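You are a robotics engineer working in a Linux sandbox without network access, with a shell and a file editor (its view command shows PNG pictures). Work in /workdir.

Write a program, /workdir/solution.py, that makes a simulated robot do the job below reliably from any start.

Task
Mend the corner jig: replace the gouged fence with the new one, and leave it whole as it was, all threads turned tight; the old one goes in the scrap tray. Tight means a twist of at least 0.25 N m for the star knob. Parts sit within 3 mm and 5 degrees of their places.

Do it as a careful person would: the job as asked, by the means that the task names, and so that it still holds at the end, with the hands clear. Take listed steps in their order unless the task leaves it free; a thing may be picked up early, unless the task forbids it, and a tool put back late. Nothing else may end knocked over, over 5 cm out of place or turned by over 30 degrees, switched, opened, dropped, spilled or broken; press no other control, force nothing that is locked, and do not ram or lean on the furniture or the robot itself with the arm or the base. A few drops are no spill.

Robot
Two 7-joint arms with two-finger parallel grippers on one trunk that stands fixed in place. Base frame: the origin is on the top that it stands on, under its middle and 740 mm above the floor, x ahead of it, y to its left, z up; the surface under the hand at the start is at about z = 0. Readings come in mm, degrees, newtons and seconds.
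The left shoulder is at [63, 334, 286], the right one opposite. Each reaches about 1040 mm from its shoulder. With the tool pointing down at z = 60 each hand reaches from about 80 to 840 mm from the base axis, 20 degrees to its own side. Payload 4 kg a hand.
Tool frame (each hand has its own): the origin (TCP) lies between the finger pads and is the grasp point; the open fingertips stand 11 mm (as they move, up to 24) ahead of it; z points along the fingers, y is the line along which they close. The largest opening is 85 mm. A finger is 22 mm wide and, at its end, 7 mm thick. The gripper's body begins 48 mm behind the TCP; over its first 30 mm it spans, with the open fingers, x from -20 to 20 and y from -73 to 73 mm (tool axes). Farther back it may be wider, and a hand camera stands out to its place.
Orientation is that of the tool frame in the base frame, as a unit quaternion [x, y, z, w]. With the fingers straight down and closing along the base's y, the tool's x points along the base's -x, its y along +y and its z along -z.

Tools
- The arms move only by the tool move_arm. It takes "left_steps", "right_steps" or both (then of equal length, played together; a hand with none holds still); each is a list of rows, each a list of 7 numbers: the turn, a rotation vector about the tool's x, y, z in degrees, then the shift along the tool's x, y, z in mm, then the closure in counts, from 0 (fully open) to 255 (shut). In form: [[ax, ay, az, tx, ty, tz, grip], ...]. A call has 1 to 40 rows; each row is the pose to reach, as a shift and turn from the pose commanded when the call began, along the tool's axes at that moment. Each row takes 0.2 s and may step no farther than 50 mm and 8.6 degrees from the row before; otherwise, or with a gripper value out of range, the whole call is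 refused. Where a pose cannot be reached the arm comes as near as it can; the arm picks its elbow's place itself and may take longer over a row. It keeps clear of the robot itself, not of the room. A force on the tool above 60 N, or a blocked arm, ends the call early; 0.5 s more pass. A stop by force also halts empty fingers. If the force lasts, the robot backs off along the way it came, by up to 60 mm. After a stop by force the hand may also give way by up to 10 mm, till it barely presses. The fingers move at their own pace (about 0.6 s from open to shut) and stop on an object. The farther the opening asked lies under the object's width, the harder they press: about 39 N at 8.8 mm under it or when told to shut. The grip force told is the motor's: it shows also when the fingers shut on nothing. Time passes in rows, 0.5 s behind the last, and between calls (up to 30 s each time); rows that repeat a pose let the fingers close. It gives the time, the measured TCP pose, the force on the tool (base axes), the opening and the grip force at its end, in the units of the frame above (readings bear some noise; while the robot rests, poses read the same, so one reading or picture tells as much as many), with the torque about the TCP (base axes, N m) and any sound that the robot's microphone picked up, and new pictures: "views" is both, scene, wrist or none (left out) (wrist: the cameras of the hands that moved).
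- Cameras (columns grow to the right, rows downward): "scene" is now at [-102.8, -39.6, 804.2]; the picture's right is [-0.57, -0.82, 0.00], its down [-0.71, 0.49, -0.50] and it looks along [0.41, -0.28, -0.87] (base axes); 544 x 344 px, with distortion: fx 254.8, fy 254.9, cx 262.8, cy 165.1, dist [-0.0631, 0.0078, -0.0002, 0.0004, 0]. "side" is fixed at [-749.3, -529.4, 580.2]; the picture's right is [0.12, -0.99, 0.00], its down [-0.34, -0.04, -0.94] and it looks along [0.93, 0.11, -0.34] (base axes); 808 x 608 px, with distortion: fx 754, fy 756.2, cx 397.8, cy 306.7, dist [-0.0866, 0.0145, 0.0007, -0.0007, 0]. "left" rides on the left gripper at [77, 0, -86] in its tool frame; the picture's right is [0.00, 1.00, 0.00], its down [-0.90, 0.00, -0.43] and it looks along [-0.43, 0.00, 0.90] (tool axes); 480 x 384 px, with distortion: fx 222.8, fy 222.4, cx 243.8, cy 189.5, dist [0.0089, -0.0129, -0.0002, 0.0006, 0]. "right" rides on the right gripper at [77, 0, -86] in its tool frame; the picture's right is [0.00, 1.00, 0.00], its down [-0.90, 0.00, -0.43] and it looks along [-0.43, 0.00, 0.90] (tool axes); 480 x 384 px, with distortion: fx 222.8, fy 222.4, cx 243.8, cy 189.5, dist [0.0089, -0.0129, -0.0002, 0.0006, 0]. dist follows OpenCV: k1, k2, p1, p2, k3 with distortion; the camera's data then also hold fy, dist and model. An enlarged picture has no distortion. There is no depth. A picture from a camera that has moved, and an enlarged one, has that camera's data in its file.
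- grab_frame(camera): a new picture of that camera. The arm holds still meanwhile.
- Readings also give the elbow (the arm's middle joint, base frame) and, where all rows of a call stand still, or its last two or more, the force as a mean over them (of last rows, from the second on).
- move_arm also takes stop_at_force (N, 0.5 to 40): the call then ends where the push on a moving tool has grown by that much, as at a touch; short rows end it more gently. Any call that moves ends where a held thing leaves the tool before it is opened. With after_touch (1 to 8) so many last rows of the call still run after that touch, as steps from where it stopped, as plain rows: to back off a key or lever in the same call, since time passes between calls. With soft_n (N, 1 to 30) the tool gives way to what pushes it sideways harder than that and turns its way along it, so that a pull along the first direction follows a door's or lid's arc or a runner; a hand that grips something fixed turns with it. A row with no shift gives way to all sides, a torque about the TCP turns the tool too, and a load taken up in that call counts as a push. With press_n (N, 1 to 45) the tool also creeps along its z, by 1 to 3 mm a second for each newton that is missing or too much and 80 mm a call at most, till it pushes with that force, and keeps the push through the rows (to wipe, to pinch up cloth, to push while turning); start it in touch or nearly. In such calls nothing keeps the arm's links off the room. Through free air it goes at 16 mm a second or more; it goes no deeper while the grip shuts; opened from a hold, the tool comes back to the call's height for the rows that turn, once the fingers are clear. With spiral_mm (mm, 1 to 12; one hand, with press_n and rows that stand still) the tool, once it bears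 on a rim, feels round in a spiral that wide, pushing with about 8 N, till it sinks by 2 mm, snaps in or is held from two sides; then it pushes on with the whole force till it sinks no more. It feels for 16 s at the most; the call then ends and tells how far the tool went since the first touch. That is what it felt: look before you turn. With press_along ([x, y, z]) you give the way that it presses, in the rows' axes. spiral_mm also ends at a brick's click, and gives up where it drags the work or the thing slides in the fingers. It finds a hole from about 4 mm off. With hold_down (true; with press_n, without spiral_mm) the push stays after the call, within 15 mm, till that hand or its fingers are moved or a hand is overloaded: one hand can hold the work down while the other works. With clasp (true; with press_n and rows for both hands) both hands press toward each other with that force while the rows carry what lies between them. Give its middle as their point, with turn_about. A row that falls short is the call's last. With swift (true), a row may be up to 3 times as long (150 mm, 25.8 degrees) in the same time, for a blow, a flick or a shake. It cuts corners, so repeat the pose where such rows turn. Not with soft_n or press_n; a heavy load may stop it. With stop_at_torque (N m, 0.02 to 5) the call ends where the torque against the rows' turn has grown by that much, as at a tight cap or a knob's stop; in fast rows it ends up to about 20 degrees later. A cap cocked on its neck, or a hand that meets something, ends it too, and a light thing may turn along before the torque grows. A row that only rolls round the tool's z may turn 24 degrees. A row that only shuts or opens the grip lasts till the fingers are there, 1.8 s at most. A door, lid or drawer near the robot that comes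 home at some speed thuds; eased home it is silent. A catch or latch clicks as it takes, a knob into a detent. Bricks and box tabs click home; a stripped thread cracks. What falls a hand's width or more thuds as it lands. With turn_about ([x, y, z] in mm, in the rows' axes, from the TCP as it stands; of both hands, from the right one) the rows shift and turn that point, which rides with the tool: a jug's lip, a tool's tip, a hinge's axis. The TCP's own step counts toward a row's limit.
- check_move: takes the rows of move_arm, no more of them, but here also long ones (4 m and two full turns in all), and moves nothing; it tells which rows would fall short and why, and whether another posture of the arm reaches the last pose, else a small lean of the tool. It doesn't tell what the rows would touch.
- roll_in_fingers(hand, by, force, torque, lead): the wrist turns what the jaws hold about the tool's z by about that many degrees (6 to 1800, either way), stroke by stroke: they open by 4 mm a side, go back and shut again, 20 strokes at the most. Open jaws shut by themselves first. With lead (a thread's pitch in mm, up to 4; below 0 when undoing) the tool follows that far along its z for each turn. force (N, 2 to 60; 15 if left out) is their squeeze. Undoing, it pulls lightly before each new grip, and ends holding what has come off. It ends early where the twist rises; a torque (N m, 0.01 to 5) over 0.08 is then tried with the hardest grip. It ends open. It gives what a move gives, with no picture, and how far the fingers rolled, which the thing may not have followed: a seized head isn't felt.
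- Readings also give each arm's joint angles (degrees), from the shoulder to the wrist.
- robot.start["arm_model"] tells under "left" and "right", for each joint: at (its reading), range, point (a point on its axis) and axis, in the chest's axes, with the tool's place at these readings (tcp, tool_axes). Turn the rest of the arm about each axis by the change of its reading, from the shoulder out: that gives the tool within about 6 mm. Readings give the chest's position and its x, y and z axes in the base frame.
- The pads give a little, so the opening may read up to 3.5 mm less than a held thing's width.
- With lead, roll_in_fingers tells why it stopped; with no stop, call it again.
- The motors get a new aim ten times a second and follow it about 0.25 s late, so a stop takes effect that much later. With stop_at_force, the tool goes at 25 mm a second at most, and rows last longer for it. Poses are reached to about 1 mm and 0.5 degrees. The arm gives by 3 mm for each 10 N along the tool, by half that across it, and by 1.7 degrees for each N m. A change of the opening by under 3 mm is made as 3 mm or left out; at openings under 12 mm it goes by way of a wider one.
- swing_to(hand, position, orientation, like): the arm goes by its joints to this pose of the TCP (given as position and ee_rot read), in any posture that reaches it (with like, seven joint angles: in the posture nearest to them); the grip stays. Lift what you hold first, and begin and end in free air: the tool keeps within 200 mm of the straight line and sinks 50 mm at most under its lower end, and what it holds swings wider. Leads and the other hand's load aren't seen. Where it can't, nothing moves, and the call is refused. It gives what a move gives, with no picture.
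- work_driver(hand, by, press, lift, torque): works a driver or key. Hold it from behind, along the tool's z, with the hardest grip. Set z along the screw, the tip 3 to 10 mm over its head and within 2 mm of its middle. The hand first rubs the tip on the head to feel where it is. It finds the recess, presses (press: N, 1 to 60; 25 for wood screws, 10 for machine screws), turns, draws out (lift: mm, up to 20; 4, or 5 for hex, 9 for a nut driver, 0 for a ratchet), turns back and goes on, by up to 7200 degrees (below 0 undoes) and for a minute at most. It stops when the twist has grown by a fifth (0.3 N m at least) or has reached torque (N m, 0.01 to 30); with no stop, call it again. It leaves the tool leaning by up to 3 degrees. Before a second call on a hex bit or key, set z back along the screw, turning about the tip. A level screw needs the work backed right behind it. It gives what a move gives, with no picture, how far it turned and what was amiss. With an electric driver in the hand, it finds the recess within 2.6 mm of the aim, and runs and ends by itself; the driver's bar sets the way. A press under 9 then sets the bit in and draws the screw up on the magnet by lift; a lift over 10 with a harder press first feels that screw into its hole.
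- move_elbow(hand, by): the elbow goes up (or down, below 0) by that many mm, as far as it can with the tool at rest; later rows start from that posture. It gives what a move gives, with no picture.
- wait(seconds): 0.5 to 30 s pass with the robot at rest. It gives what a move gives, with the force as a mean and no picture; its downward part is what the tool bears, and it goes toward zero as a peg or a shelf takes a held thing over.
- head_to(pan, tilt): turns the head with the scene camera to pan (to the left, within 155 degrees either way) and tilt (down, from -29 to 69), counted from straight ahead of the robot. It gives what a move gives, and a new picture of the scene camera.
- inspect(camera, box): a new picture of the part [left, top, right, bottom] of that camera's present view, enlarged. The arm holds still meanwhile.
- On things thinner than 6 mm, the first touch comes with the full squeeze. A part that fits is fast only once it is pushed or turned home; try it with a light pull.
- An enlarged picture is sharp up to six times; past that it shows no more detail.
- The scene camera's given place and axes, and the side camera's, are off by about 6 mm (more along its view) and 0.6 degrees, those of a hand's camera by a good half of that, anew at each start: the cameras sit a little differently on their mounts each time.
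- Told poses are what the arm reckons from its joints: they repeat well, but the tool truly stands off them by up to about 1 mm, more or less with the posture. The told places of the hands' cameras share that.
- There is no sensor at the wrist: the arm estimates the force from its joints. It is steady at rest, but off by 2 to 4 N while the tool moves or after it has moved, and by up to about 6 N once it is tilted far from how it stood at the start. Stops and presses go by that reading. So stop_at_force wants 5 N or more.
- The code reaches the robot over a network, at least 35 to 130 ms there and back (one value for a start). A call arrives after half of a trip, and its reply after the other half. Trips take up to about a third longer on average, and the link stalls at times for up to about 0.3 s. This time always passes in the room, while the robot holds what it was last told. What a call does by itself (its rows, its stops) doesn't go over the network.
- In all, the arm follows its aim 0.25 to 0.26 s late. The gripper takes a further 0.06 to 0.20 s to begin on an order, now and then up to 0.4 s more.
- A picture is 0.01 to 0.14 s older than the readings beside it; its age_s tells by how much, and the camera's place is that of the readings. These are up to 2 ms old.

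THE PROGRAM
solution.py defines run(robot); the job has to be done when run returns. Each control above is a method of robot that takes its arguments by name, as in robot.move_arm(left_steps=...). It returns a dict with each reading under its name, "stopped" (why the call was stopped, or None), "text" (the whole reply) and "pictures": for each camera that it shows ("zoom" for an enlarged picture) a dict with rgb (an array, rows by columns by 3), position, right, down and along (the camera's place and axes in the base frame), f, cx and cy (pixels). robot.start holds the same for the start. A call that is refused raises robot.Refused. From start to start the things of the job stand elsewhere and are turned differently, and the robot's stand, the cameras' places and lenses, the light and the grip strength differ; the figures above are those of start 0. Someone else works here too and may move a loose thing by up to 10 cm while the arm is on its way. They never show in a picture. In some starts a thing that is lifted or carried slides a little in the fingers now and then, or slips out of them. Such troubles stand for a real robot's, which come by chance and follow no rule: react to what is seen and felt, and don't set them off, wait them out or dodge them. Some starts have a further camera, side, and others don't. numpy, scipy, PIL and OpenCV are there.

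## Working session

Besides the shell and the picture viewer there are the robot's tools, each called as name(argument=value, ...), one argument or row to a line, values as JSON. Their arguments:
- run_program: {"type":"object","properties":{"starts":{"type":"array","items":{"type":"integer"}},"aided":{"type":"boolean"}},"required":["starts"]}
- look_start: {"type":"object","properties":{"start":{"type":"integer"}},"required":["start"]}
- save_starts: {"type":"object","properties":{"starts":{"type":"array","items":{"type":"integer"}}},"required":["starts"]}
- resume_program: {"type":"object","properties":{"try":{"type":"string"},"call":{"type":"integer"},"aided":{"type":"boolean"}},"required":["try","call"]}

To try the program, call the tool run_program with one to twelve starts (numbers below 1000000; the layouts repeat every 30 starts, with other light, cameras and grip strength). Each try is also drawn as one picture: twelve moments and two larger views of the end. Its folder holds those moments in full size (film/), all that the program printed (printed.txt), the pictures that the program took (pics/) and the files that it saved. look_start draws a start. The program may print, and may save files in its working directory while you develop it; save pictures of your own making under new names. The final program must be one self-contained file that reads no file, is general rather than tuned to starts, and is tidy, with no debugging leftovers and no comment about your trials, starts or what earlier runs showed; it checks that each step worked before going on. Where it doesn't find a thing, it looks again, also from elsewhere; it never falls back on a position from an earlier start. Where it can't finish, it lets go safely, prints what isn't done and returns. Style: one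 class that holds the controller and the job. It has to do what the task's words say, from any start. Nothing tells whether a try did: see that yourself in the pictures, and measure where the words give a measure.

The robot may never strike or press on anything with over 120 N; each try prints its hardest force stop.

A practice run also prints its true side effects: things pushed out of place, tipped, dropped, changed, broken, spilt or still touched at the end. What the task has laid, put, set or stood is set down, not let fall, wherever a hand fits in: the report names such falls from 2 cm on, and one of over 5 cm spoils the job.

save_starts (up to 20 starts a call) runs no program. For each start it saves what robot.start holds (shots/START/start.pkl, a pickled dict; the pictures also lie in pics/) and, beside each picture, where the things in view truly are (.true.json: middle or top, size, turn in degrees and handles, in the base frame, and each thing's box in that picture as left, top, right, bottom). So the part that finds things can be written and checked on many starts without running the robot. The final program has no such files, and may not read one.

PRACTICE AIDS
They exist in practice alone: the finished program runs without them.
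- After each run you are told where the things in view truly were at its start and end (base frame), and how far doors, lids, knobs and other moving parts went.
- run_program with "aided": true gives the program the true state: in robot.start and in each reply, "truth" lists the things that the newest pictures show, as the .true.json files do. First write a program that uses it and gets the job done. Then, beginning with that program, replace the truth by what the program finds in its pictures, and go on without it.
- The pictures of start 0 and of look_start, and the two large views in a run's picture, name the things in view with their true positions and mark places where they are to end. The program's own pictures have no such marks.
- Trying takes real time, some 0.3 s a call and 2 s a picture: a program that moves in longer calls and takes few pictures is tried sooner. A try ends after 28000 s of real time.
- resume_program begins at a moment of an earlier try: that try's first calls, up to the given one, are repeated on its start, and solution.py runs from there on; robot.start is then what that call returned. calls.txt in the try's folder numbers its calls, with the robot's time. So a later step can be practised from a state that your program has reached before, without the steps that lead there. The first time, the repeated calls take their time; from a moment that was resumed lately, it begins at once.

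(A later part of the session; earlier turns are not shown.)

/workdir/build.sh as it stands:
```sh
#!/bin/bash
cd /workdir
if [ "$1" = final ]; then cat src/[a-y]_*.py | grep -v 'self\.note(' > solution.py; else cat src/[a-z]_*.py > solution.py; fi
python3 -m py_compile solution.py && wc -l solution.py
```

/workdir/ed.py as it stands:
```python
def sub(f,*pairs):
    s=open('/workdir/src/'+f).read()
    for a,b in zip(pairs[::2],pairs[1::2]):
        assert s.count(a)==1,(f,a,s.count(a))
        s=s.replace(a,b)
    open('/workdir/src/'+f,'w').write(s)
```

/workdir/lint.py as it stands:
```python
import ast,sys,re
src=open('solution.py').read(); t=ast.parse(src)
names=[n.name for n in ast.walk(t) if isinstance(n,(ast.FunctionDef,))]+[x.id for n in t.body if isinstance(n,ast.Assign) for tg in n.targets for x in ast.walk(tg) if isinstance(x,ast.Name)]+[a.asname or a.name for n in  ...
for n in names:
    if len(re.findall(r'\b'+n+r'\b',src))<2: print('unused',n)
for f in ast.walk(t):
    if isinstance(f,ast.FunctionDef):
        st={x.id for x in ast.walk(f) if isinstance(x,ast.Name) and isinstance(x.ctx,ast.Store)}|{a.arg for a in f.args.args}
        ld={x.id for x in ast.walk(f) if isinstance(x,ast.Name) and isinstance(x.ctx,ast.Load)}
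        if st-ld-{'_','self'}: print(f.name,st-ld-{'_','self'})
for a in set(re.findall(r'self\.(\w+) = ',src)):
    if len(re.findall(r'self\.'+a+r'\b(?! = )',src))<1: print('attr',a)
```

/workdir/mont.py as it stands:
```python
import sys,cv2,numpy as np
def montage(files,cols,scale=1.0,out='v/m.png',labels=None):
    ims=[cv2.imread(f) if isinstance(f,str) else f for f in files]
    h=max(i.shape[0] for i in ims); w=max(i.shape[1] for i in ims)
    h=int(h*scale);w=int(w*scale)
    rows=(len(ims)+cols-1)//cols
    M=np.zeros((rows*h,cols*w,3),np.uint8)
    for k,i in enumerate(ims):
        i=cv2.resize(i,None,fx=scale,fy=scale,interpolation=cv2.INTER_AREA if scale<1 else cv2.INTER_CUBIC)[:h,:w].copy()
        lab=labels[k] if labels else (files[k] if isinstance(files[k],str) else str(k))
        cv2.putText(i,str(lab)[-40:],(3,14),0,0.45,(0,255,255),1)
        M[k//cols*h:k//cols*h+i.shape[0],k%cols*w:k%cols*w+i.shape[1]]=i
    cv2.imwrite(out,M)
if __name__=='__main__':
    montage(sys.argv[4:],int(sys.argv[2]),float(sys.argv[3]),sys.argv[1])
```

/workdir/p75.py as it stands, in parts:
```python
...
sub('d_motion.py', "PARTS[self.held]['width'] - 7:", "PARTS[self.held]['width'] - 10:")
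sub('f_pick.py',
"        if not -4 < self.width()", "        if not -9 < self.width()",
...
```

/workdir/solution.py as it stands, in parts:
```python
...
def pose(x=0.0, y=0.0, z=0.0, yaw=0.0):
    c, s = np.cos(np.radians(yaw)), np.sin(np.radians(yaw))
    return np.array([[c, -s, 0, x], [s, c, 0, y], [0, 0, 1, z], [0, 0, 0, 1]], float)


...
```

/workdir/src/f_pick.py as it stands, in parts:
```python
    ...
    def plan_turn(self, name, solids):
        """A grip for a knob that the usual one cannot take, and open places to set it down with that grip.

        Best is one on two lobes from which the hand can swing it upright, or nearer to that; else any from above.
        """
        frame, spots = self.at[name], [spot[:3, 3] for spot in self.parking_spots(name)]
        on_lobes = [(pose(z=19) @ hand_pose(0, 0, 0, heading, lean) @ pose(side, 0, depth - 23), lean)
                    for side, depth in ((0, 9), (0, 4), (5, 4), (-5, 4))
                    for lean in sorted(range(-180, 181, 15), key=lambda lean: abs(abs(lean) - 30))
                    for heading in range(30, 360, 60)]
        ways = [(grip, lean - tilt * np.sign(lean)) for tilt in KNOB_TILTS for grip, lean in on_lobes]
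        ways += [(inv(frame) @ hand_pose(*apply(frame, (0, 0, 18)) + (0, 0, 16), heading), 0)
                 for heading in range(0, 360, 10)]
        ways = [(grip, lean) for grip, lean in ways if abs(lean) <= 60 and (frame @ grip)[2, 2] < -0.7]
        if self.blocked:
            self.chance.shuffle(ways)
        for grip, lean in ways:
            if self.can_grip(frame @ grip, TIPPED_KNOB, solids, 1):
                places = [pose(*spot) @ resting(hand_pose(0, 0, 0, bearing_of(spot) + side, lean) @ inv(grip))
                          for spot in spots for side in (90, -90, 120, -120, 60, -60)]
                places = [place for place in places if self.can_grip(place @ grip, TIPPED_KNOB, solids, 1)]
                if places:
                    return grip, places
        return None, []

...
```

run_program(
  starts=[0,2,5,12,23,27],
  aided=true,
)

```text
start 0: the program ran to its end; ended at 932 s after 484 calls; force stops 0; side effects: none; picture: runs/037_start0/film.png
truly, at the start (base frame, mm): new fence middle [188.0, -196.0, 9.0], turned 3.0 degrees; clamp bar middle [356.0, -367.0, 40.0], turned -45.0 degrees; star knob middle [434.0, -379.0, 59.0], turned -45.0 degrees; star knob middle [278.0, -347.0, 59.0], turned -45.0 degrees; gouged fence middle [358.0, -381.0, 26.0], turned -45.0 degrees; scrap tray top [573.0, -572.0, 4.0], turned -45.0 degrees; jig plate middle [361.0, -388.0, 26.0], turned -45.0 degrees; scrap tray middle [573.0, -572.0, 18.0], turned -45.0 degrees; jig leaflet middle [641.0, -261.0, 133.0], turned -29.0 degrees
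truly, at the end (base frame, mm): new fence middle [188.0, -196.0, 9.0], turned 3.0 degrees; clamp bar middle [356.0, -367.0, 40.0], turned -45.0 degrees; star knob middle [429.0, -646.0, 14.0], turned -105.0 degrees; star knob middle [278.0, -347.0, 59.0], turned -45.0 degrees; gouged fence middle [358.0, -382.0, 26.0], turned -45.0 degrees; scrap tray top [573.0, -572.0, 4.0], turned -45.0 degrees; scrap tray middle [573.0, -572.0, 18.0], turned -45.0 degrees; jig plate middle [361.0, -389.0, 26.0], turned -45.0 degrees; jig leaflet middle [641.0, -261.0, 133.0], turned -29.0 degrees
the far knob had to be laid down for a better grip; trying again
tilt 90 at [ 277. -197.   17.] PICKED after 55 calls
the far knob had to be laid down for a better grip; trying again
tilt 58 at [240.  29.  19.] PICKED after 48 calls
the far knob had to be laid down for a better grip; trying again
the far knob slipped out of the fingers; trying again
the far knob had to be laid down for a better grip; trying again
the far knob had to be laid down for a better grip; trying again
the far knob had to be laid down for a better grip; trying again
the far knob had to be laid down for a better grip; trying again
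tilt 58 at [191.  25.  19.] PICKED after 164 calls
the far knob had to be laid down for a better grip; trying again
the far knob had to be laid down for a better grip; trying again
tilt 90 at [ 6.  3. 34.] PICKED after 74 calls

start 2: the program ran to its end; ended at 727 s after 391 calls; force stops 0; side effects: none; picture: runs/037_start2/film.png
truly, at the start (base frame, mm): new fence middle [188.0, -44.0, 9.0], turned 138.0 degrees; clamp bar middle [356.0, -367.0, 40.0], turned -45.0 degrees; star knob middle [434.0, -379.0, 59.0], turned -45.0 degrees; star knob middle [278.0, -347.0, 59.0], turned -45.0 degrees; gouged fence middle [358.0, -381.0, 26.0], turned -45.0 degrees; scrap tray top [573.0, -572.0, 4.0], turned -45.0 degrees; jig leaflet middle [535.0, -111.0, 133.0], turned -46.0 degrees; jig plate middle [361.0, -388.0, 26.0], turned -45.0 degrees; scrap tray middle [573.0, -572.0, 18.0], turned -45.0 degrees
truly, at the end (base frame, mm): new fence middle [188.0, -44.0, 9.0], turned 138.0 degrees; clamp bar middle [356.0, -367.0, 40.0], turned -45.0 degrees; star knob middle [428.0, -647.0, 14.0], turned 75.0 degrees; star knob middle [278.0, -347.0, 59.0], turned -45.0 degrees; gouged fence middle [358.0, -381.0, 26.0], turned -45.0 degrees; scrap tray top [573.0, -572.0, 4.0], turned -45.0 degrees; scrap tray middle [573.0, -572.0, 18.0], turned -45.0 degrees; jig plate middle [361.0, -389.0, 26.0], turned -45.0 degrees
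the far knob had to be laid down for a better grip; trying again
the far knob had to be laid down for a better grip; trying again
tilt 180 at [ 178. -190.   14.] PICKED after 74 calls
the far knob had to be laid down for a better grip; trying again
tilt 58 at [ 134. -160.   15.] PICKED after 47 calls
the far knob had to be laid down for a better grip; trying again
tilt 90 at [  24. -132.   17.] PICKED after 50 calls
the far knob had to be laid down for a better grip; trying again
the far knob had to be laid down for a better grip; trying again
tilt 180 at [  -8. -208.   14.] PICKED after 79 calls

start 5: the program ran to its end; ended at 833 s after 422 calls; force stops 0; side effects: none; picture: runs/037_start5/film.png
truly, at the start (base frame, mm): new fence middle [230.0, -112.0, 9.0], turned -102.0 degrees; clamp bar middle [391.0, -402.0, 40.0], turned -45.0 degrees; star knob middle [469.0, -414.0, 59.0], turned -45.0 degrees; star knob middle [313.0, -383.0, 59.0], turned -45.0 degrees; gouged fence middle [393.0, -417.0, 26.0], turned -45.0 degrees; scrap tray top [609.0, -608.0, 4.0], turned -45.0 degrees; jig plate middle [397.0, -424.0, 26.0], turned -45.0 degrees; jig leaflet middle [611.0, -296.0, 133.0], turned -42.0 degrees; scrap tray middle [609.0, -608.0, 18.0], turned -45.0 degrees
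truly, at the end (base frame, mm): new fence middle [230.0, -112.0, 9.0], turned -102.0 degrees; clamp bar middle [391.0, -402.0, 40.0], turned -45.0 degrees; star knob middle [463.0, -682.0, 14.0], turned -105.0 degrees; star knob middle [313.0, -383.0, 59.0], turned -45.0 degrees; gouged fence middle [393.0, -416.0, 26.0], turned -45.0 degrees; scrap tray top [609.0, -608.0, 4.0], turned -45.0 degrees; scrap tray middle [609.0, -608.0, 18.0], turned -45.0 degrees; jig plate middle [397.0, -423.0, 26.0], turned -45.0 degrees; jig leaflet middle [611.0, -296.0, 133.0], turned -42.0 degrees
the far knob had to be laid down for a better grip; trying again
the far knob had to be laid down for a better grip; trying again
tilt 180 at [ 191. -142.   14.] PICKED after 76 calls
the far knob had to be laid down for a better grip; trying again
the far knob had to be laid down for a better grip; trying again
tilt 180 at [ 193. -225.   14.] PICKED after 76 calls
the far knob had to be laid down for a better grip; trying again
the far knob had to be laid down for a better grip; trying again
tilt 180 at [ 66. -81.  31.] PICKED after 74 calls
the far knob had to be laid down for a better grip; trying again
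tilt 90 at [ 157. -111.   17.] PICKED after 48 calls

start 12: the program ran to its end; ended at 258 s after 154 calls; force stops 0; side effects: none; picture: runs/037_start12/film.png
truly, at the start (base frame, mm): new fence middle [152.0, -140.0, 9.0], turned 136.0 degrees; clamp bar middle [356.0, -367.0, 40.0], turned -45.0 degrees; star knob middle [434.0, -379.0, 59.0], turned -45.0 degrees; star knob middle [278.0, -347.0, 59.0], turned -45.0 degrees; gouged fence middle [358.0, -381.0, 26.0], turned -45.0 degrees; scrap tray top [573.0, -572.0, 4.0], turned -45.0 degrees; scrap tray middle [573.0, -572.0, 18.0], turned -45.0 degrees; jig plate middle [361.0, -388.0, 26.0], turned -45.0 degrees; jig leaflet middle [633.0, -277.0, 133.0], turned -55.0 degrees
truly, at the end (base frame, mm): new fence middle [152.0, -140.0, 9.0], turned 136.0 degrees; clamp bar middle [356.0, -366.0, 40.0], turned -45.0 degrees; star knob middle [481.0, -588.0, 19.0], turned -24.0 degrees; star knob middle [278.0, -347.0, 59.0], turned -45.0 degrees; gouged fence middle [358.0, -381.0, 26.0], turned -45.0 degrees; scrap tray top [573.0, -572.0, 4.0], turned -45.0 degrees; scrap tray middle [573.0, -572.0, 18.0], turned -45.0 degrees; jig plate middle [361.0, -388.0, 26.0], turned -45.0 degrees; jig leaflet middle [633.0, -277.0, 133.0], turned -55.0 degrees
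FAILED the fingers cannot get at the far knob (481.0, -588.0, 19.0, -24.0, 58) [226. -57.  19.]

start 23: the program ran to its end; ended at 511 s after 265 calls; force stops 0; side effects: none; picture: runs/037_start23/film.png
truly, at the start (base frame, mm): new fence middle [126.0, -113.0, 9.0], turned -97.0 degrees; clamp bar middle [356.0, -367.0, 40.0], turned -45.0 degrees; star knob middle [434.0, -379.0, 59.0], turned -45.0 degrees; star knob middle [278.0, -347.0, 59.0], turned -45.0 degrees; gouged fence middle [358.0, -381.0, 26.0], turned -45.0 degrees; scrap tray top [573.0, -572.0, 4.0], turned -45.0 degrees; jig leaflet middle [553.0, -225.0, 133.0], turned -40.0 degrees; scrap tray middle [573.0, -572.0, 18.0], turned -45.0 degrees; jig plate middle [361.0, -388.0, 26.0], turned -45.0 degrees
truly, at the end (base frame, mm): new fence middle [126.0, -113.0, 9.0], turned -97.0 degrees; clamp bar middle [356.0, -367.0, 40.0], turned -45.0 degrees; star knob middle [337.0, -359.0, 31.0], turned -45.0 degrees; star knob middle [278.0, -347.0, 59.0], turned -45.0 degrees; gouged fence middle [358.0, -381.0, 26.0], turned -45.0 degrees; scrap tray top [577.0, -576.0, 4.0], turned -43.0 degrees; jig plate middle [361.0, -388.0, 26.0], turned -45.0 degrees; jig leaflet middle [553.0, -225.0, 133.0], turned -40.0 degrees; scrap tray middle [577.0, -576.0, 18.0], turned -43.0 degrees
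the far knob had to be laid down for a better grip; trying again
the far knob had to be laid down for a better grip; trying again
tilt 180 at [ 239. -116.   14.] PICKED after 75 calls
tilt 11 at [133. -67.  15.] PICKED after 31 calls
FAILED the fingers cannot get at the far knob (337.0, -359.0, 31.0, -45.0, 180) [-38.   3.  31.]

start 27: the program ran to its end; ended at 746 s after 395 calls; force stops 0; side effects: none; picture: runs/037_start27/film.png
truly, at the start (base frame, mm): new fence middle [243.0, -65.0, 9.0], turned 42.0 degrees; clamp bar middle [356.0, -367.0, 40.0], turned -45.0 degrees; star knob middle [434.0, -379.0, 59.0], turned -45.0 degrees; star knob middle [278.0, -347.0, 59.0], turned -45.0 degrees; gouged fence middle [358.0, -381.0, 26.0], turned -45.0 degrees; scrap tray top [573.0, -572.0, 4.0], turned -45.0 degrees; jig plate middle [361.0, -388.0, 26.0], turned -45.0 degrees; scrap tray middle [573.0, -572.0, 18.0], turned -45.0 degrees; jig leaflet middle [646.0, -267.0, 133.0], turned -49.0 degrees
truly, at the end (base frame, mm): new fence middle [243.0, -65.0, 9.0], turned 42.0 degrees; clamp bar middle [356.0, -368.0, 40.0], turned -46.0 degrees; star knob middle [429.0, -646.0, 14.0], turned 75.0 degrees; star knob middle [278.0, -347.0, 59.0], turned -45.0 degrees; gouged fence middle [358.0, -382.0, 26.0], turned -46.0 degrees; scrap tray top [574.0, -573.0, 4.0], turned -45.0 degrees; scrap tray middle [574.0, -573.0, 18.0], turned -45.0 degrees; jig plate middle [361.0, -389.0, 26.0], turned -46.0 degrees; jig leaflet middle [646.0, -267.0, 133.0], turned -49.0 degrees
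the far knob had to be laid down for a better grip; trying again
the far knob had to be laid down for a better grip; trying again
tilt 90 at [269.  61.  21.] PICKED after 77 calls
the far knob had to be laid down for a better grip; trying again
tilt 90 at [ -6. -32.  34.] PICKED after 53 calls
the far knob had to be laid down for a better grip; trying again
tilt 59 at [-43. -43.  32.] PICKED after 48 calls
the far knob had to be laid down for a better grip; trying again
the far knob had to be laid down for a better grip; trying again
tilt 180 at [274. -30.  18.] PICKED after 75 calls
```

```bash
cd /workdir && python3 - <<'EOF'
from ed import sub
sub('f_pick.py', """(0, 0, 16), heading), 0)
                 for heading in range(0, 360, 10)]
""", """(0, 0, 16), heading) @ pose(side), 0)
                 for side in (0, 7, -7) for heading in range(0, 360, 10)]
""")
EOF
./build.sh final; python3 lint.py; awk 'length>120' solution.py; diff old/final_b.py solution.py | grep -v '^<' | cut -c1-125 | sed -n '1,260p'; cp solution.py old/final_c.py; cp -r src old/src_038
```

```text
1409 solution.py
unused __init__
22c22,23
---
> ANGLES = np.radians(np.arange(0, 360, 7.5))
> CIRCLE = np.c_[np.cos(ANGLES), np.sin(ANGLES), 0 * ANGLES]
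29a31
> TRAY_FLOOR = dict(TRAY, height=4)
39c41
---
>             outline=(17.8 + 2.2 * np.cos(6 * ANGLES))[:, None] * CIRCLE[:, :2],
40a43,44
> TIPPED_KNOB = dict(KNOB, width=40)
> KNOB_TILTS = (0, 60, 90, 180)  # upright, on its boss and two lobes, on its rim, upside down
127a132,146
> def knob_blocks():
>     """The star's three spokes, its core and the boss under it."""
>     def drum(radius, u=0, low=14, high=27.5):
>         return np.r_[radius * CIRCLE[::4] + (u, 0, low), radius * CIRCLE[::4] + (u, 0, high)]
> 
>     spoke = np.r_[drum(4, -15.7), drum(9), drum(4, 15.7)]
>     return [apply(pose(yaw=turn), spoke) for turn in (0, 60, 120)] + [drum(15.8), drum(9, low=0, high=14)]
> 
> 
> def resting(turn):
>     """The pose of a knob that is turned like this and lies with its middle over the origin."""
>     frame = motion(turn=turn_of(turn)) @ pose(z=-18)
>     return raised(frame, -apply(frame, np.concatenate(knob_blocks()))[:, 2].min())
> 
> 
150c169
---
>     circle = CIRCLE[::4]
155a175,179
> def bearing_of(spot):
>     """The heading from the shoulder to a spot."""
>     return np.degrees(np.arctan2(spot[1] - SHOULDER[1], spot[0] - SHOULDER[0]))
> 
> 
170,171c194
---
>     return wrap(yaw_of(tool) - bearing_of(SHOULDER + wrist_of(tool)) - 180)
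185c208
---
>         for way in CIRCLE[::2, :2]:
425a449,487
>     def ground(self, name, xy):
>         """How high a knob would stand at these places: on the bench, on a thing or on a stud."""
>         parts = dict(PARTS, tray=TRAY_FLOOR)
>         tops = [(self.outside(parts[other]['boxes'], frame, xy) < 0) * (frame[2, 3] + parts[other]['height'])
>                 for other, frame in self.at.items() if parts[other] is not KNOB]
>         on_stud = self.outside([(u, v, u, v) for u, v in STUDS], self.at['plate'], xy) < 3
>         return np.where(on_stud, self.knob_height(name) - KNOB['grip'][2], np.max(tops, 0))
> 
>     def match_knob(self, name, views, spot):
>         """The score (1 a picture at best) and pose of a knob that rests near a spot in any way, by its outline.
> 
>         The directions in which a picture gets lighter are summed as they flow out of the drawn shape.
>         """
>         places = lattice((*spot - 22, 0), (*spot + 22, 0), 1)
>         places[:, 2] = self.ground(name, places[:, :2])
>         centre, body = places[len(places) // 2], knob_blocks()
>         rests = [resting(pose(yaw=yaw) @ motion(turn=(tilt, 0, 0)))
>                  for tilt in KNOB_TILTS for yaw in range(0, 360 if tilt % 180 else 60, 10)]
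>         scores = np.zeros((len(rests), len(places)))
>         for view in views:
>             middle = self.project(view, centre + (0, 0, 16))
>             zoom = 1.5 * norm(view['eye'][:3, 3] - centre) / view['focal'][0]  # to 1.5 pixels a millimetre
>             window = middle + np.stack(np.meshgrid(*[np.arange(-128, 128) / zoom] * 2), -1)
>             light = np.log(self.sample(view['rgb'].max(2), window) + 4)
>             down, right = np.gradient(cv2.GaussianBlur(light, (0, 0), 1.5) - cv2.GaussianBlur(light, (0, 0), 10))
>             weight = self.sample(view['clear'], window) / np.sqrt(down ** 2 + right ** 2 + 0.04 ** 2)
>             outflow = np.gradient(right * weight, axis=1) + np.gradient(down * weight, axis=0)
>             pixels = zoom * (self.project(view, places[None] + (0, 0, 16)) - middle) + 128
>             for k, rest in enumerate(rests):
>                 frame, shape = pose(*centre) @ rest, np.zeros((128, 128), np.float32)
>                 brass = [8.3 * CIRCLE] if apply(inv(frame), view['eye'][:3, 3])[2] < 0 else []
>                 for count, points in enumerate(body + brass):
>                     corners = zoom * (self.project(view, apply(frame, points)) - middle) + 64
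>                     cv2.fillConvexPoly(shape, cv2.convexHull(np.int32(16 * corners)), int(count < len(body)), shift=4)
>                 shape /= 0.85 * cv2.morphologyEx(shape, cv2.MORPH_GRADIENT, np.ones((2, 2))).sum() + 1
>                 scores[k] += self.sample(cv2.filter2D(outflow, -1, shape, borderType=cv2.BORDER_CONSTANT), pixels)[0]
>         rest, place = np.unravel_index(scores.argmax(), scores.shape)
>         return scores.max(), pose(*places[place]) @ rests[rest]
> 
505c567
---
>         if self.held and self.width() < PARTS[self.held]['width'] - 10:
680a743,748
>     def look_round(self, spot, stations):
>         """Pictures of a spot from these heights and sides, one by one, as far as the hand can get there."""
>         for height, side in stations:
>             with suppress(InterruptedError):
>                 yield self.look_at(spot, height, bearing_of(spot) + 180 + side, aside=70)
> 
777c845
---
>         turns = range(-90, 90, 5) if part is TRAY else range(-180, 180, 5)
792c860
---
>         guesses = [frame for score, frame in guesses if score > 0.2]
799a868,888
>     def spot_knob(self, name, views):
>         """Search the pictures' dark patches for a knob, which may have tipped over; make sure from close by."""
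>         def masked(views):
>             other = self.at['far knob' if name == 'near knob' else 'near knob']
>             return [self.covered(view, other, blocks(KNOB)) for view in views]
> 
>         views = masked(views)
>         dark = self.tint_map(views, 'black', 22)
>         patches = ndimage.gaussian_filter(dark, 3) - 0.5 * ndimage.gaussian_filter(dark, 9)
>         peaks = patches == ndimage.maximum_filter(patches, 13)
>         spots = self.map_xy[peaks][np.argsort(-patches[peaks])[:7]]
>         score, frame = max((self.match_knob(name, views, spot) for spot in spots), key=lambda match: match[0])
>         if score < 1:
>             return False
>         spot = apply(frame, (0, 0, 18))
>         views += masked(self.look_round(spot, [(spot[2] + 65, side) for side in (0, 90, -90)]))
>         score, frame = self.match_knob(name, views, spot[:2])
>         if score > 0.28 * len(views):
>             self.at[name] = frame
>         return score > 0.28 * len(views)
> 
809,810c898,899
---
>         search = self.spot_knob if PARTS[name] is KNOB else self.spot_fallen
>         for spot in (self.middle(name), self.at['plate'][:3, 3], *LOOKOUTS):
812,815c901,903
---
>             for view in self.look_round(spot, [(190, -50), (190, 50), (260, 0)]):
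>                 views.append(view)
>                 if len(views) > 1 and search(name, views):
838c926,928
---
>         """Whether the arm gets there and up again, with nothing against the hand or between its pads."""
>         half = 0 if shut else (part['width'] + FINGER_ROOM) / 2
>         hand = np.concatenate(hand_blocks(2 * half, 18) + [lattice((-10, -half, 17), (10, half, 17), 3)])
845c935
---
>         grips = [hand_pose(*KNOB['grip'], heading) for heading in range(0, 360, 60) if frame[2, 2] > 0.9]
849,851c939,941
---
>         """The handiest grip that has room for the fingers. A loose thing that has none is first moved."""
>         tray = [solid(apply(self.at['tray'], block)) for block in blocks(TRAY_WALLS) + blocks(TRAY_FLOOR)]
>         part, solids = PARTS[name], self.obstacles(leave_out=[name, 'tray']) + tray + [BENCH]
856,857c946,950
---
>             if margin == 0 and not len(self.stud_gaps(part, self.at[name])):
>                 if part is KNOB:
>                     self.turn_over(name, solids)
>                 else:
>                     self.draw_out(name, [self.at[name] @ grip for grip in grips], solids)
903a997,1001
>         self.go_down_to(name, goal)
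>         self.settle(goal, [(0, 0, 20)], 0.35 if part is KNOB else 0.6)
>         return grip
> 
>     def go_down_to(self, name, goal):
907,908d1004
912c1008
---
>         if not -9 < self.width() - PARTS[name]['width'] < 7:
959c1055,1056
---
>         if PARTS[self.held] is not KNOB:
>             self.check_grip(view)
969c1066
---
>             self.bench &= self.outside(PARTS[self.held]['boxes'], levelled(place, 0), self.map_xy) > -6
1002,1004c1099,1101
---
>     def parking_spots(self, name):
>         """Free spots for a knob: on the bench, where no part is carried over it, or else on the plate."""
>         solids = self.obstacles(leave_out=['plate', name])
1006,1012c1103,1114
---
>             spot = self.at['plate'] @ pose(u, v, z)
>             supported = z == PLATE_TOP or self.bench[norm(self.map_xy - spot[:2, 3], axis=2) < 28].all()
>             if supported and self.clearance(spot[None, :3, 3], solids) > 24:
>                 yield spot
> 
>     def parking_place(self, name):
>         solids = self.obstacles(leave_out=['plate'])
>         for spot in self.parking_spots(name):
>             for grip in self.knob_grips(spot, twist_of(self.tool())):
>                 if self.can_grip(spot @ grip, KNOB, solids):
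>                     return spot @ grip @ self.in_hand
>         raise RuntimeError(f'there is no room for the {name}')
1016c1118,1163
---
>         self.set_down(self.parking_place(name) if PARTS[name] is KNOB else self.free_place(name))
> 
>     def plan_turn(self, name, solids):
>         """A grip for a knob that the usual one cannot take, and open places to set it down with that grip.
> 
>         Best is one on two lobes from which the hand can swing it upright, or nearer to that; else any from above.
>         """
>         frame, spots = self.at[name], [spot[:3, 3] for spot in self.parking_spots(name)]
>         on_lobes = [(pose(z=19) @ hand_pose(0, 0, 0, heading, lean) @ pose(side, 0, depth - 23), lean)
>                     for side, depth in ((0, 9), (0, 4), (5, 4), (-5, 4))
>                     for lean in sorted(range(-180, 181, 15), key=lambda lean: abs(abs(lean) - 30))
>                     for heading in range(30, 360, 60)]
>         ways = [(grip, lean - tilt * np.sign(lean)) for tilt in KNOB_TILTS for grip, lean in on_lobes]
>         ways += [(inv(frame) @ hand_pose(*apply(frame, (0, 0, 18)) + (0, 0, 16), heading) @ pose(side), 0)
>                  for side in (0, 7, -7) for heading in range(0, 360, 10)]
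>         ways = [(grip, lean) for grip, lean in ways if abs(lean) <= 60 and (frame @ grip)[2, 2] < -0.7]
>         if self.blocked:
>             self.chance.shuffle(ways)
>         for grip, lean in ways:
>             if self.can_grip(frame @ grip, TIPPED_KNOB, solids, 1):
>                 places = [pose(*spot) @ resting(hand_pose(0, 0, 0, bearing_of(spot) + side, lean) @ inv(grip))
>                           for spot in spots for side in (90, -90, 120, -120, 60, -60)]
>                 places = [place for place in places if self.can_grip(place @ grip, TIPPED_KNOB, solids, 1)]
>                 if places:
>                     return grip, places
>         return None, []
> 
>     def turn_over(self, name, solids):
>         """Set a knob that has tipped over, or stands in a tight place, down in the open, if there is such a way."""
>         start = self.at[name]
>         grip, places = self.plan_turn(name, solids)
>         if not places:
>             return
>         self.opening = TIPPED_KNOB['width'] + FINGER_ROOM
>         self.travel(raised(start @ grip, CARRY_HEIGHT))
>         self.go_down_to(name, start @ grip)
>         self.close_on(name)
>         self.hold(name, grip)
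>         self.rise(CARRY_HEIGHT, stop_at_force=14)
>         for place in [*places[:4], start]:
>             with suppress(InterruptedError):
>                 self.travel(raised(place @ grip, CARRY_HEIGHT))
>                 self.lower_onto(place)
>             if not self.held:
>                 self.lose(name, 'had to be laid down for a better grip')
>         raise RuntimeError(f'the {name} could not be set down')
1064c1211
---
>             places = [self.at['tray'] @ pose(yaw=turn) @ pose(7.5, -10, TRAY_FLOOR['height']) for turn in (0, 180)]
```

run_program(
  starts=[112,113,114,115,116,117,118,119,120,121,122,123],
)

```text
start 112: the program ran to its end; ended at 884 s after 538 calls; force stops 0; side effects: none; picture: runs/038_start112/film.png
truly, at the start (base frame, mm): new fence middle [241.0, -137.0, 9.0], turned -56.0 degrees; clamp bar middle [427.0, -437.0, 40.0], turned -45.0 degrees; star knob middle [505.0, -450.0, 59.0], turned -45.0 degrees; star knob middle [349.0, -418.0, 59.0], turned -45.0 degrees; gouged fence middle [429.0, -452.0, 26.0], turned -45.0 degrees; scrap tray top [644.0, -643.0, 4.0], turned -45.0 degrees; jig plate middle [432.0, -459.0, 26.0], turned -45.0 degrees; scrap tray middle [644.0, -643.0, 18.0], turned -45.0 degrees; jig leaflet middle [682.0, -348.0, 133.0], turned -52.0 degrees
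truly, at the end (base frame, mm): new fence middle [428.0, -450.0, 26.0], turned -44.0 degrees; clamp bar middle [426.0, -436.0, 40.0], turned -44.0 degrees; star knob middle [504.0, -447.0, 59.0], turned 108.0 degrees; star knob middle [348.0, -418.0, 59.0], turned 45.0 degrees; gouged fence middle [638.0, -646.0, 13.0], turned -45.0 degrees; scrap tray top [644.0, -643.0, 4.0], turned -45.0 degrees; jig plate middle [432.0, -458.0, 26.0], turned -44.0 degrees; jig leaflet middle [682.0, -348.0, 133.0], turned -52.0 degrees; scrap tray middle [644.0, -643.0, 18.0], turned -45.0 degrees
the old fence slipped out of the fingers; trying again
the new fence has been moved; trying again
The jig is mended and the gouged fence is in the scrap tray.

start 113: the program ran to its end; ended at 951 s after 535 calls; force stops 0; side effects: none; picture: runs/038_start113/film.png
truly, at the start (base frame, mm): new fence middle [126.0, -113.0, 9.0], turned -97.0 degrees; clamp bar middle [356.0, -367.0, 40.0], turned -45.0 degrees; star knob middle [434.0, -379.0, 59.0], turned -45.0 degrees; star knob middle [278.0, -347.0, 59.0], turned -45.0 degrees; gouged fence middle [358.0, -381.0, 26.0], turned -45.0 degrees; scrap tray top [573.0, -572.0, 4.0], turned -45.0 degrees; jig leaflet middle [553.0, -225.0, 133.0], turned -40.0 degrees; scrap tray middle [573.0, -572.0, 18.0], turned -45.0 degrees; jig plate middle [361.0, -388.0, 26.0], turned -45.0 degrees
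truly, at the end (base frame, mm): new fence middle [358.0, -381.0, 26.0], turned -44.0 degrees; clamp bar middle [357.0, -367.0, 40.0], turned -44.0 degrees; star knob middle [435.0, -378.0, 59.0], turned -180.0 degrees; star knob middle [278.0, -349.0, 59.0], turned 58.0 degrees; gouged fence middle [573.0, -579.0, 13.0], turned -45.0 degrees; scrap tray top [573.0, -572.0, 4.0], turned -45.0 degrees; jig plate middle [362.0, -388.0, 26.0], turned -44.0 degrees; jig leaflet middle [553.0, -225.0, 133.0], turned -40.0 degrees; scrap tray middle [573.0, -572.0, 18.0], turned -45.0 degrees
the clamp bar slipped out of the fingers; trying again
the new fence had to be laid down for a better grip; trying again
The jig is mended and the gouged fence is in the scrap tray.

start 114: the program ran to its end; ended at 883 s after 523 calls; force stops 0; side effects: none; picture: runs/038_start114/film.png
truly, at the start (base frame, mm): new fence middle [172.0, -211.0, 9.0], turned -146.0 degrees; clamp bar middle [356.0, -367.0, 40.0], turned -45.0 degrees; star knob middle [434.0, -379.0, 59.0], turned -45.0 degrees; star knob middle [278.0, -347.0, 59.0], turned -45.0 degrees; gouged fence middle [358.0, -381.0, 26.0], turned -45.0 degrees; scrap tray top [573.0, -572.0, 4.0], turned -45.0 degrees; scrap tray middle [573.0, -572.0, 18.0], turned -45.0 degrees; jig plate middle [361.0, -388.0, 26.0], turned -45.0 degrees; jig leaflet middle [633.0, -282.0, 133.0], turned -52.0 degrees
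truly, at the end (base frame, mm): new fence middle [357.0, -380.0, 26.0], turned -44.0 degrees; clamp bar middle [355.0, -366.0, 40.0], turned -44.0 degrees; star knob middle [434.0, -377.0, 59.0], turned 57.0 degrees; star knob middle [277.0, -348.0, 59.0], turned 54.0 degrees; gouged fence middle [572.0, -580.0, 13.0], turned -45.0 degrees; scrap tray top [573.0, -572.0, 4.0], turned -45.0 degrees; jig plate middle [361.0, -387.0, 26.0], turned -44.0 degrees; jig leaflet middle [633.0, -282.0, 133.0], turned -52.0 degrees; scrap tray middle [573.0, -572.0, 18.0], turned -45.0 degrees
the new fence had to be laid down for a better grip; trying again
The jig is mended and the gouged fence is in the scrap tray.

start 115: the program ran to its end; ended at 880 s after 522 calls; force stops 0; side effects: none; picture: runs/038_start115/film.png
truly, at the start (base frame, mm): new fence middle [190.0, -134.0, 9.0], turned -123.0 degrees; clamp bar middle [356.0, -367.0, 40.0], turned -45.0 degrees; star knob middle [434.0, -379.0, 59.0], turned -45.0 degrees; star knob middle [278.0, -347.0, 59.0], turned -45.0 degrees; gouged fence middle [358.0, -381.0, 26.0], turned -45.0 degrees; scrap tray top [573.0, -572.0, 4.0], turned -45.0 degrees; scrap tray middle [573.0, -572.0, 18.0], turned -45.0 degrees; jig plate middle [361.0, -388.0, 26.0], turned -45.0 degrees; jig leaflet middle [630.0, -240.0, 133.0], turned -49.0 degrees
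truly, at the end (base frame, mm): new fence middle [358.0, -382.0, 26.0], turned -45.0 degrees; clamp bar middle [356.0, -367.0, 40.0], turned -45.0 degrees; star knob middle [434.0, -379.0, 59.0], turned 55.0 degrees; star knob middle [278.0, -348.0, 59.0], turned 66.0 degrees; gouged fence middle [571.0, -577.0, 13.0], turned -45.0 degrees; scrap tray top [573.0, -572.0, 4.0], turned -45.0 degrees; jig plate middle [361.0, -389.0, 26.0], turned -45.0 degrees; jig leaflet middle [630.0, -240.0, 133.0], turned -49.0 degrees; scrap tray middle [573.0, -572.0, 18.0], turned -45.0 degrees
the new fence had to be laid down for a better grip; trying again
The jig is mended and the gouged fence is in the scrap tray.

start 116: the program ran to its end; ended at 873 s after 527 calls; force stops 0; side effects: none; picture: runs/038_start116/film.png
truly, at the start (base frame, mm): new fence middle [246.0, -165.0, 9.0], turned -42.0 degrees; clamp bar middle [356.0, -367.0, 40.0], turned -45.0 degrees; star knob middle [434.0, -379.0, 59.0], turned -45.0 degrees; star knob middle [278.0, -347.0, 59.0], turned -45.0 degrees; gouged fence middle [358.0, -381.0, 26.0], turned -45.0 degrees; scrap tray top [573.0, -572.0, 4.0], turned -45.0 degrees; jig leaflet middle [533.0, -124.0, 133.0], turned -43.0 degrees; jig plate middle [361.0, -388.0, 26.0], turned -45.0 degrees; scrap tray middle [573.0, -572.0, 18.0], turned -45.0 degrees
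truly, at the end (base frame, mm): new fence middle [358.0, -382.0, 26.0], turned -45.0 degrees; clamp bar middle [356.0, -367.0, 40.0], turned -45.0 degrees; star knob middle [434.0, -379.0, 59.0], turned 58.0 degrees; star knob middle [278.0, -348.0, 59.0], turned 62.0 degrees; gouged fence middle [569.0, -577.0, 13.0], turned -45.0 degrees; scrap tray top [573.0, -572.0, 4.0], turned -45.0 degrees; jig plate middle [361.0, -389.0, 26.0], turned -45.0 degrees; jig leaflet middle [533.0, -124.0, 133.0], turned -43.0 degrees; scrap tray middle [573.0, -572.0, 18.0], turned -45.0 degrees
the far knob did not come to rest where it should; trying again
the new fence was not where it had been; trying again
The jig is mended and the gouged fence is in the scrap tray.

start 117: the program ran to its end; ended at 824 s after 505 calls; force stops 0; side effects: none; picture: runs/038_start117/film.png
truly, at the start (base frame, mm): new fence middle [243.0, -66.0, 9.0], turned 42.0 degrees; clamp bar middle [356.0, -367.0, 40.0], turned -45.0 degrees; star knob middle [434.0, -379.0, 59.0], turned -45.0 degrees; star knob middle [278.0, -347.0, 59.0], turned -45.0 degrees; gouged fence middle [358.0, -381.0, 26.0], turned -45.0 degrees; scrap tray top [573.0, -572.0, 4.0], turned -45.0 degrees; scrap tray middle [573.0, -572.0, 18.0], turned -45.0 degrees; jig plate middle [361.0, -388.0, 26.0], turned -45.0 degrees; jig leaflet middle [646.0, -268.0, 133.0], turned -49.0 degrees
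truly, at the end (base frame, mm): new fence middle [358.0, -381.0, 26.0], turned -44.0 degrees; clamp bar middle [357.0, -367.0, 40.0], turned -44.0 degrees; star knob middle [435.0, -378.0, 59.0], turned 55.0 degrees; star knob middle [278.0, -349.0, 59.0], turned 59.0 degrees; gouged fence middle [575.0, -581.0, 13.0], turned -45.0 degrees; scrap tray top [573.0, -572.0, 4.0], turned -45.0 degrees; jig plate middle [362.0, -388.0, 26.0], turned -44.0 degrees; jig leaflet middle [646.0, -268.0, 133.0], turned -49.0 degrees; scrap tray middle [573.0, -572.0, 18.0], turned -45.0 degrees
The jig is mended and the gouged fence is in the scrap tray.

start 118: the program ran to its end; ended at 950 s after 552 calls; force stops 0; side effects: none; picture: runs/038_start118/film.png
truly, at the start (base frame, mm): new fence middle [160.0, -152.0, 9.0], turned 77.0 degrees; clamp bar middle [356.0, -367.0, 40.0], turned -45.0 degrees; star knob middle [434.0, -379.0, 59.0], turned -45.0 degrees; star knob middle [278.0, -347.0, 59.0], turned -45.0 degrees; gouged fence middle [358.0, -381.0, 26.0], turned -45.0 degrees; scrap tray top [573.0, -572.0, 4.0], turned -45.0 degrees; jig leaflet middle [518.0, -171.0, 133.0], turned -46.0 degrees; scrap tray middle [573.0, -572.0, 18.0], turned -45.0 degrees; jig plate middle [361.0, -388.0, 26.0], turned -45.0 degrees
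truly, at the end (base frame, mm): new fence middle [358.0, -381.0, 26.0], turned -45.0 degrees; clamp bar middle [356.0, -367.0, 40.0], turned -45.0 degrees; star knob middle [434.0, -379.0, 59.0], turned 60.0 degrees; star knob middle [278.0, -348.0, 59.0], turned 66.0 degrees; gouged fence middle [572.0, -580.0, 13.0], turned -45.0 degrees; scrap tray top [573.0, -572.0, 4.0], turned -45.0 degrees; jig plate middle [361.0, -388.0, 26.0], turned -45.0 degrees; jig leaflet middle [518.0, -171.0, 133.0], turned -46.0 degrees; scrap tray middle [573.0, -572.0, 18.0], turned -45.0 degrees
the new fence had to be laid down for a better grip; trying again
The jig is mended and the gouged fence is in the scrap tray.

start 119: the program ran to its end; ended at 878 s after 507 calls; force stops 0; side effects: none; picture: runs/038_start119/film.png
truly, at the start (base frame, mm): new fence middle [234.0, -171.0, 9.0], turned -59.0 degrees; clamp bar middle [356.0, -367.0, 40.0], turned -45.0 degrees; star knob middle [434.0, -379.0, 59.0], turned -45.0 degrees; star knob middle [278.0, -347.0, 59.0], turned -45.0 degrees; gouged fence middle [358.0, -381.0, 26.0], turned -45.0 degrees; scrap tray top [573.0, -572.0, 4.0], turned -45.0 degrees; jig plate middle [361.0, -388.0, 26.0], turned -45.0 degrees; jig leaflet middle [568.0, -182.0, 133.0], turned -53.0 degrees; scrap tray middle [573.0, -572.0, 18.0], turned -45.0 degrees
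truly, at the end (base frame, mm): new fence middle [357.0, -381.0, 26.0], turned -45.0 degrees; clamp bar middle [356.0, -366.0, 40.0], turned -45.0 degrees; star knob middle [433.0, -378.0, 59.0], turned 60.0 degrees; star knob middle [277.0, -347.0, 59.0], turned 56.0 degrees; gouged fence middle [571.0, -579.0, 13.0], turned -45.0 degrees; scrap tray top [573.0, -572.0, 4.0], turned -45.0 degrees; jig plate middle [361.0, -388.0, 26.0], turned -45.0 degrees; jig leaflet middle [568.0, -182.0, 133.0], turned -53.0 degrees; scrap tray middle [573.0, -572.0, 18.0], turned -45.0 degrees
The jig is mended and the gouged fence is in the scrap tray.

start 120: the program ran to its end; ended at 888 s after 515 calls; force stops 0; side effects: none; picture: runs/038_start120/film.png
truly, at the start (base frame, mm): new fence middle [188.0, -196.0, 9.0], turned 3.0 degrees; clamp bar middle [356.0, -367.0, 40.0], turned -45.0 degrees; star knob middle [434.0, -379.0, 59.0], turned -45.0 degrees; star knob middle [278.0, -347.0, 59.0], turned -45.0 degrees; gouged fence middle [358.0, -381.0, 26.0], turned -45.0 degrees; scrap tray top [573.0, -572.0, 4.0], turned -45.0 degrees; jig leaflet middle [641.0, -261.0, 133.0], turned -29.0 degrees; jig plate middle [361.0, -388.0, 26.0], turned -45.0 degrees; scrap tray middle [573.0, -572.0, 18.0], turned -45.0 degrees
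truly, at the end (base frame, mm): new fence middle [359.0, -382.0, 26.0], turned -45.0 degrees; clamp bar middle [357.0, -368.0, 40.0], turned -45.0 degrees; star knob middle [434.0, -380.0, 59.0], turned 56.0 degrees; star knob middle [278.0, -348.0, 59.0], turned 60.0 degrees; gouged fence middle [570.0, -577.0, 13.0], turned -45.0 degrees; scrap tray top [573.0, -572.0, 4.0], turned -45.0 degrees; jig plate middle [362.0, -389.0, 26.0], turned -45.0 degrees; jig leaflet middle [641.0, -261.0, 133.0], turned -29.0 degrees; scrap tray middle [573.0, -572.0, 18.0], turned -45.0 degrees
the new fence had to be laid down for a better grip; trying again
The jig is mended and the gouged fence is in the scrap tray.

start 121: the program ran to its end; ended at 1019 s after 572 calls; force stops 0; side effects: none; picture: runs/038_start121/film.png
truly, at the start (base frame, mm): new fence middle [138.0, -199.0, 9.0], turned -60.0 degrees; clamp bar middle [356.0, -367.0, 40.0], turned -45.0 degrees; star knob middle [434.0, -379.0, 59.0], turned -45.0 degrees; star knob middle [278.0, -347.0, 59.0], turned -45.0 degrees; gouged fence middle [358.0, -381.0, 26.0], turned -45.0 degrees; scrap tray top [573.0, -572.0, 4.0], turned -45.0 degrees; jig leaflet middle [450.0, -163.0, 133.0], turned -43.0 degrees; scrap tray middle [573.0, -572.0, 18.0], turned -45.0 degrees; jig plate middle [361.0, -388.0, 26.0], turned -45.0 degrees
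truly, at the end (base frame, mm): new fence middle [359.0, -380.0, 26.0], turned -45.0 degrees; clamp bar middle [357.0, -366.0, 40.0], turned -45.0 degrees; star knob middle [435.0, -378.0, 59.0], turned 63.0 degrees; star knob middle [278.0, -347.0, 59.0], turned 66.0 degrees; gouged fence middle [566.0, -572.0, 13.0], turned -45.0 degrees; scrap tray top [573.0, -572.0, 4.0], turned -45.0 degrees; jig plate middle [362.0, -387.0, 26.0], turned -45.0 degrees; jig leaflet middle [450.0, -163.0, 133.0], turned -43.0 degrees; scrap tray middle [573.0, -572.0, 18.0], turned -45.0 degrees
the new fence had to be laid down for a better grip; trying again
the clamp bar slipped out of the fingers; trying again
the clamp bar had to be laid down for a better grip; trying again
the clamp bar slipped out of the fingers; trying again
The jig is mended and the gouged fence is in the scrap tray.

start 122: the program ran to its end; ended at 878 s after 538 calls; force stops 0; side effects: none; picture: runs/038_start122/film.png
truly, at the start (base frame, mm): new fence middle [188.0, -44.0, 9.0], turned 138.0 degrees; clamp bar middle [356.0, -367.0, 40.0], turned -45.0 degrees; star knob middle [434.0, -379.0, 59.0], turned -45.0 degrees; star knob middle [278.0, -347.0, 59.0], turned -45.0 degrees; gouged fence middle [358.0, -381.0, 26.0], turned -45.0 degrees; scrap tray top [573.0, -572.0, 4.0], turned -45.0 degrees; jig leaflet middle [535.0, -111.0, 133.0], turned -46.0 degrees; scrap tray middle [573.0, -572.0, 18.0], turned -45.0 degrees; jig plate middle [361.0, -388.0, 26.0], turned -45.0 degrees
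truly, at the end (base frame, mm): new fence middle [355.0, -382.0, 26.0], turned -44.0 degrees; clamp bar middle [354.0, -367.0, 40.0], turned -44.0 degrees; star knob middle [432.0, -378.0, 59.0], turned 56.0 degrees; star knob middle [275.0, -349.0, 59.0], turned 59.0 degrees; gouged fence middle [575.0, -582.0, 13.0], turned -45.0 degrees; scrap tray top [573.0, -572.0, 4.0], turned -45.0 degrees; jig plate middle [359.0, -388.0, 26.0], turned -44.0 degrees; jig leaflet middle [535.0, -111.0, 133.0], turned -46.0 degrees; scrap tray middle [573.0, -572.0, 18.0], turned -45.0 degrees
the clamp bar slipped out of the fingers; trying again
the new fence slipped out of the fingers; trying again
The jig is mended and the gouged fence is in the scrap tray.

start 123: the program ran to its end; ended at 1026 s after 610 calls; force stops 0; side effects: none; picture: runs/038_start123/film.png
truly, at the start (base frame, mm): new fence middle [199.0, -126.0, 9.0], turned -30.0 degrees; clamp bar middle [356.0, -367.0, 40.0], turned -45.0 degrees; star knob middle [434.0, -379.0, 59.0], turned -45.0 degrees; star knob middle [278.0, -347.0, 59.0], turned -45.0 degrees; gouged fence middle [358.0, -381.0, 26.0], turned -45.0 degrees; scrap tray top [573.0, -572.0, 4.0], turned -45.0 degrees; scrap tray middle [573.0, -572.0, 18.0], turned -45.0 degrees; jig plate middle [361.0, -388.0, 26.0], turned -45.0 degrees; jig leaflet middle [600.0, -244.0, 133.0], turned -48.0 degrees
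truly, at the end (base frame, mm): new fence middle [359.0, -382.0, 26.0], turned -45.0 degrees; clamp bar middle [358.0, -367.0, 40.0], turned -45.0 degrees; star knob middle [435.0, -380.0, 59.0], turned 54.0 degrees; star knob middle [279.0, -347.0, 59.0], turned -110.0 degrees; gouged fence middle [572.0, -578.0, 13.0], turned -45.0 degrees; scrap tray top [573.0, -572.0, 4.0], turned -45.0 degrees; jig plate middle [362.0, -389.0, 26.0], turned -45.0 degrees; jig leaflet middle [600.0, -244.0, 133.0], turned -48.0 degrees; scrap tray middle [573.0, -572.0, 18.0], turned -45.0 degrees
the near knob has been moved; trying again
the near knob could not be reached, the fingers met something; trying again
the near knob had to be laid down for a better grip; trying again
the near knob had to be laid down for a better grip; trying again
The jig is mended and the gouged fence is in the scrap tray.
```

```bash
cd /workdir && diff solution.py old/final_c.py && echo SAME; ls runs/038_start123 | head; head -5 runs/038_start123/calls.txt | cut -c1-250; wc -l runs/038_start123/calls.txt; ls runs/038_start123/pics | wc -l; grep -n "grab" runs/038_start123/calls.txt | awk '{print $1}' | cut -d: -f2 | tr '\n' ' '
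```

```text
SAME
calls.txt
film
film.png
pics
printed.txt
solution.py
1 5.4 s move_arm
2 7.0 s move_arm
3 9.3 s move_arm
4 9.4 s grab_frame
5 12.0 s move_arm
610 runs/038_start123/calls.txt
150
4 6 8 10 12 14 16 18 20 23 26 128 135 138 239 246 249 256 263 266 272 278 282 285 290 292 297 301 306 309 312 319 321 327 329 331 335 337 340 343 347 349 351 353 356 358 365 367 369 371 374 376 390 392 394 396 399 401 415 417 419 421 424 426 429 432 512 515 518 606 608 
```

```bash
cd /workdir && python3 - <<'EOF'
import cv2,glob
from mont import montage
run='038_start123'
calls=[int(l.split()[0]) for l in open(f'runs/{run}/calls.txt') if 'grab' in l]
fs=[f for f in sorted(glob.glob(f'runs/{run}/pics/*_right.png')) if not f.endswith('000_right.png')]
fs=fs[len(fs)-len(calls):]
want=[319,321,327,329,331,335,337,340,343,347,349,351,353,356,358,365,367,374,376,399]
montage([cv2.imread(fs[calls.index(c)]) for c in want],5,0.55,'v/m1.png',[str(c) for c in want])
EOF
```

```text
(no output)
```

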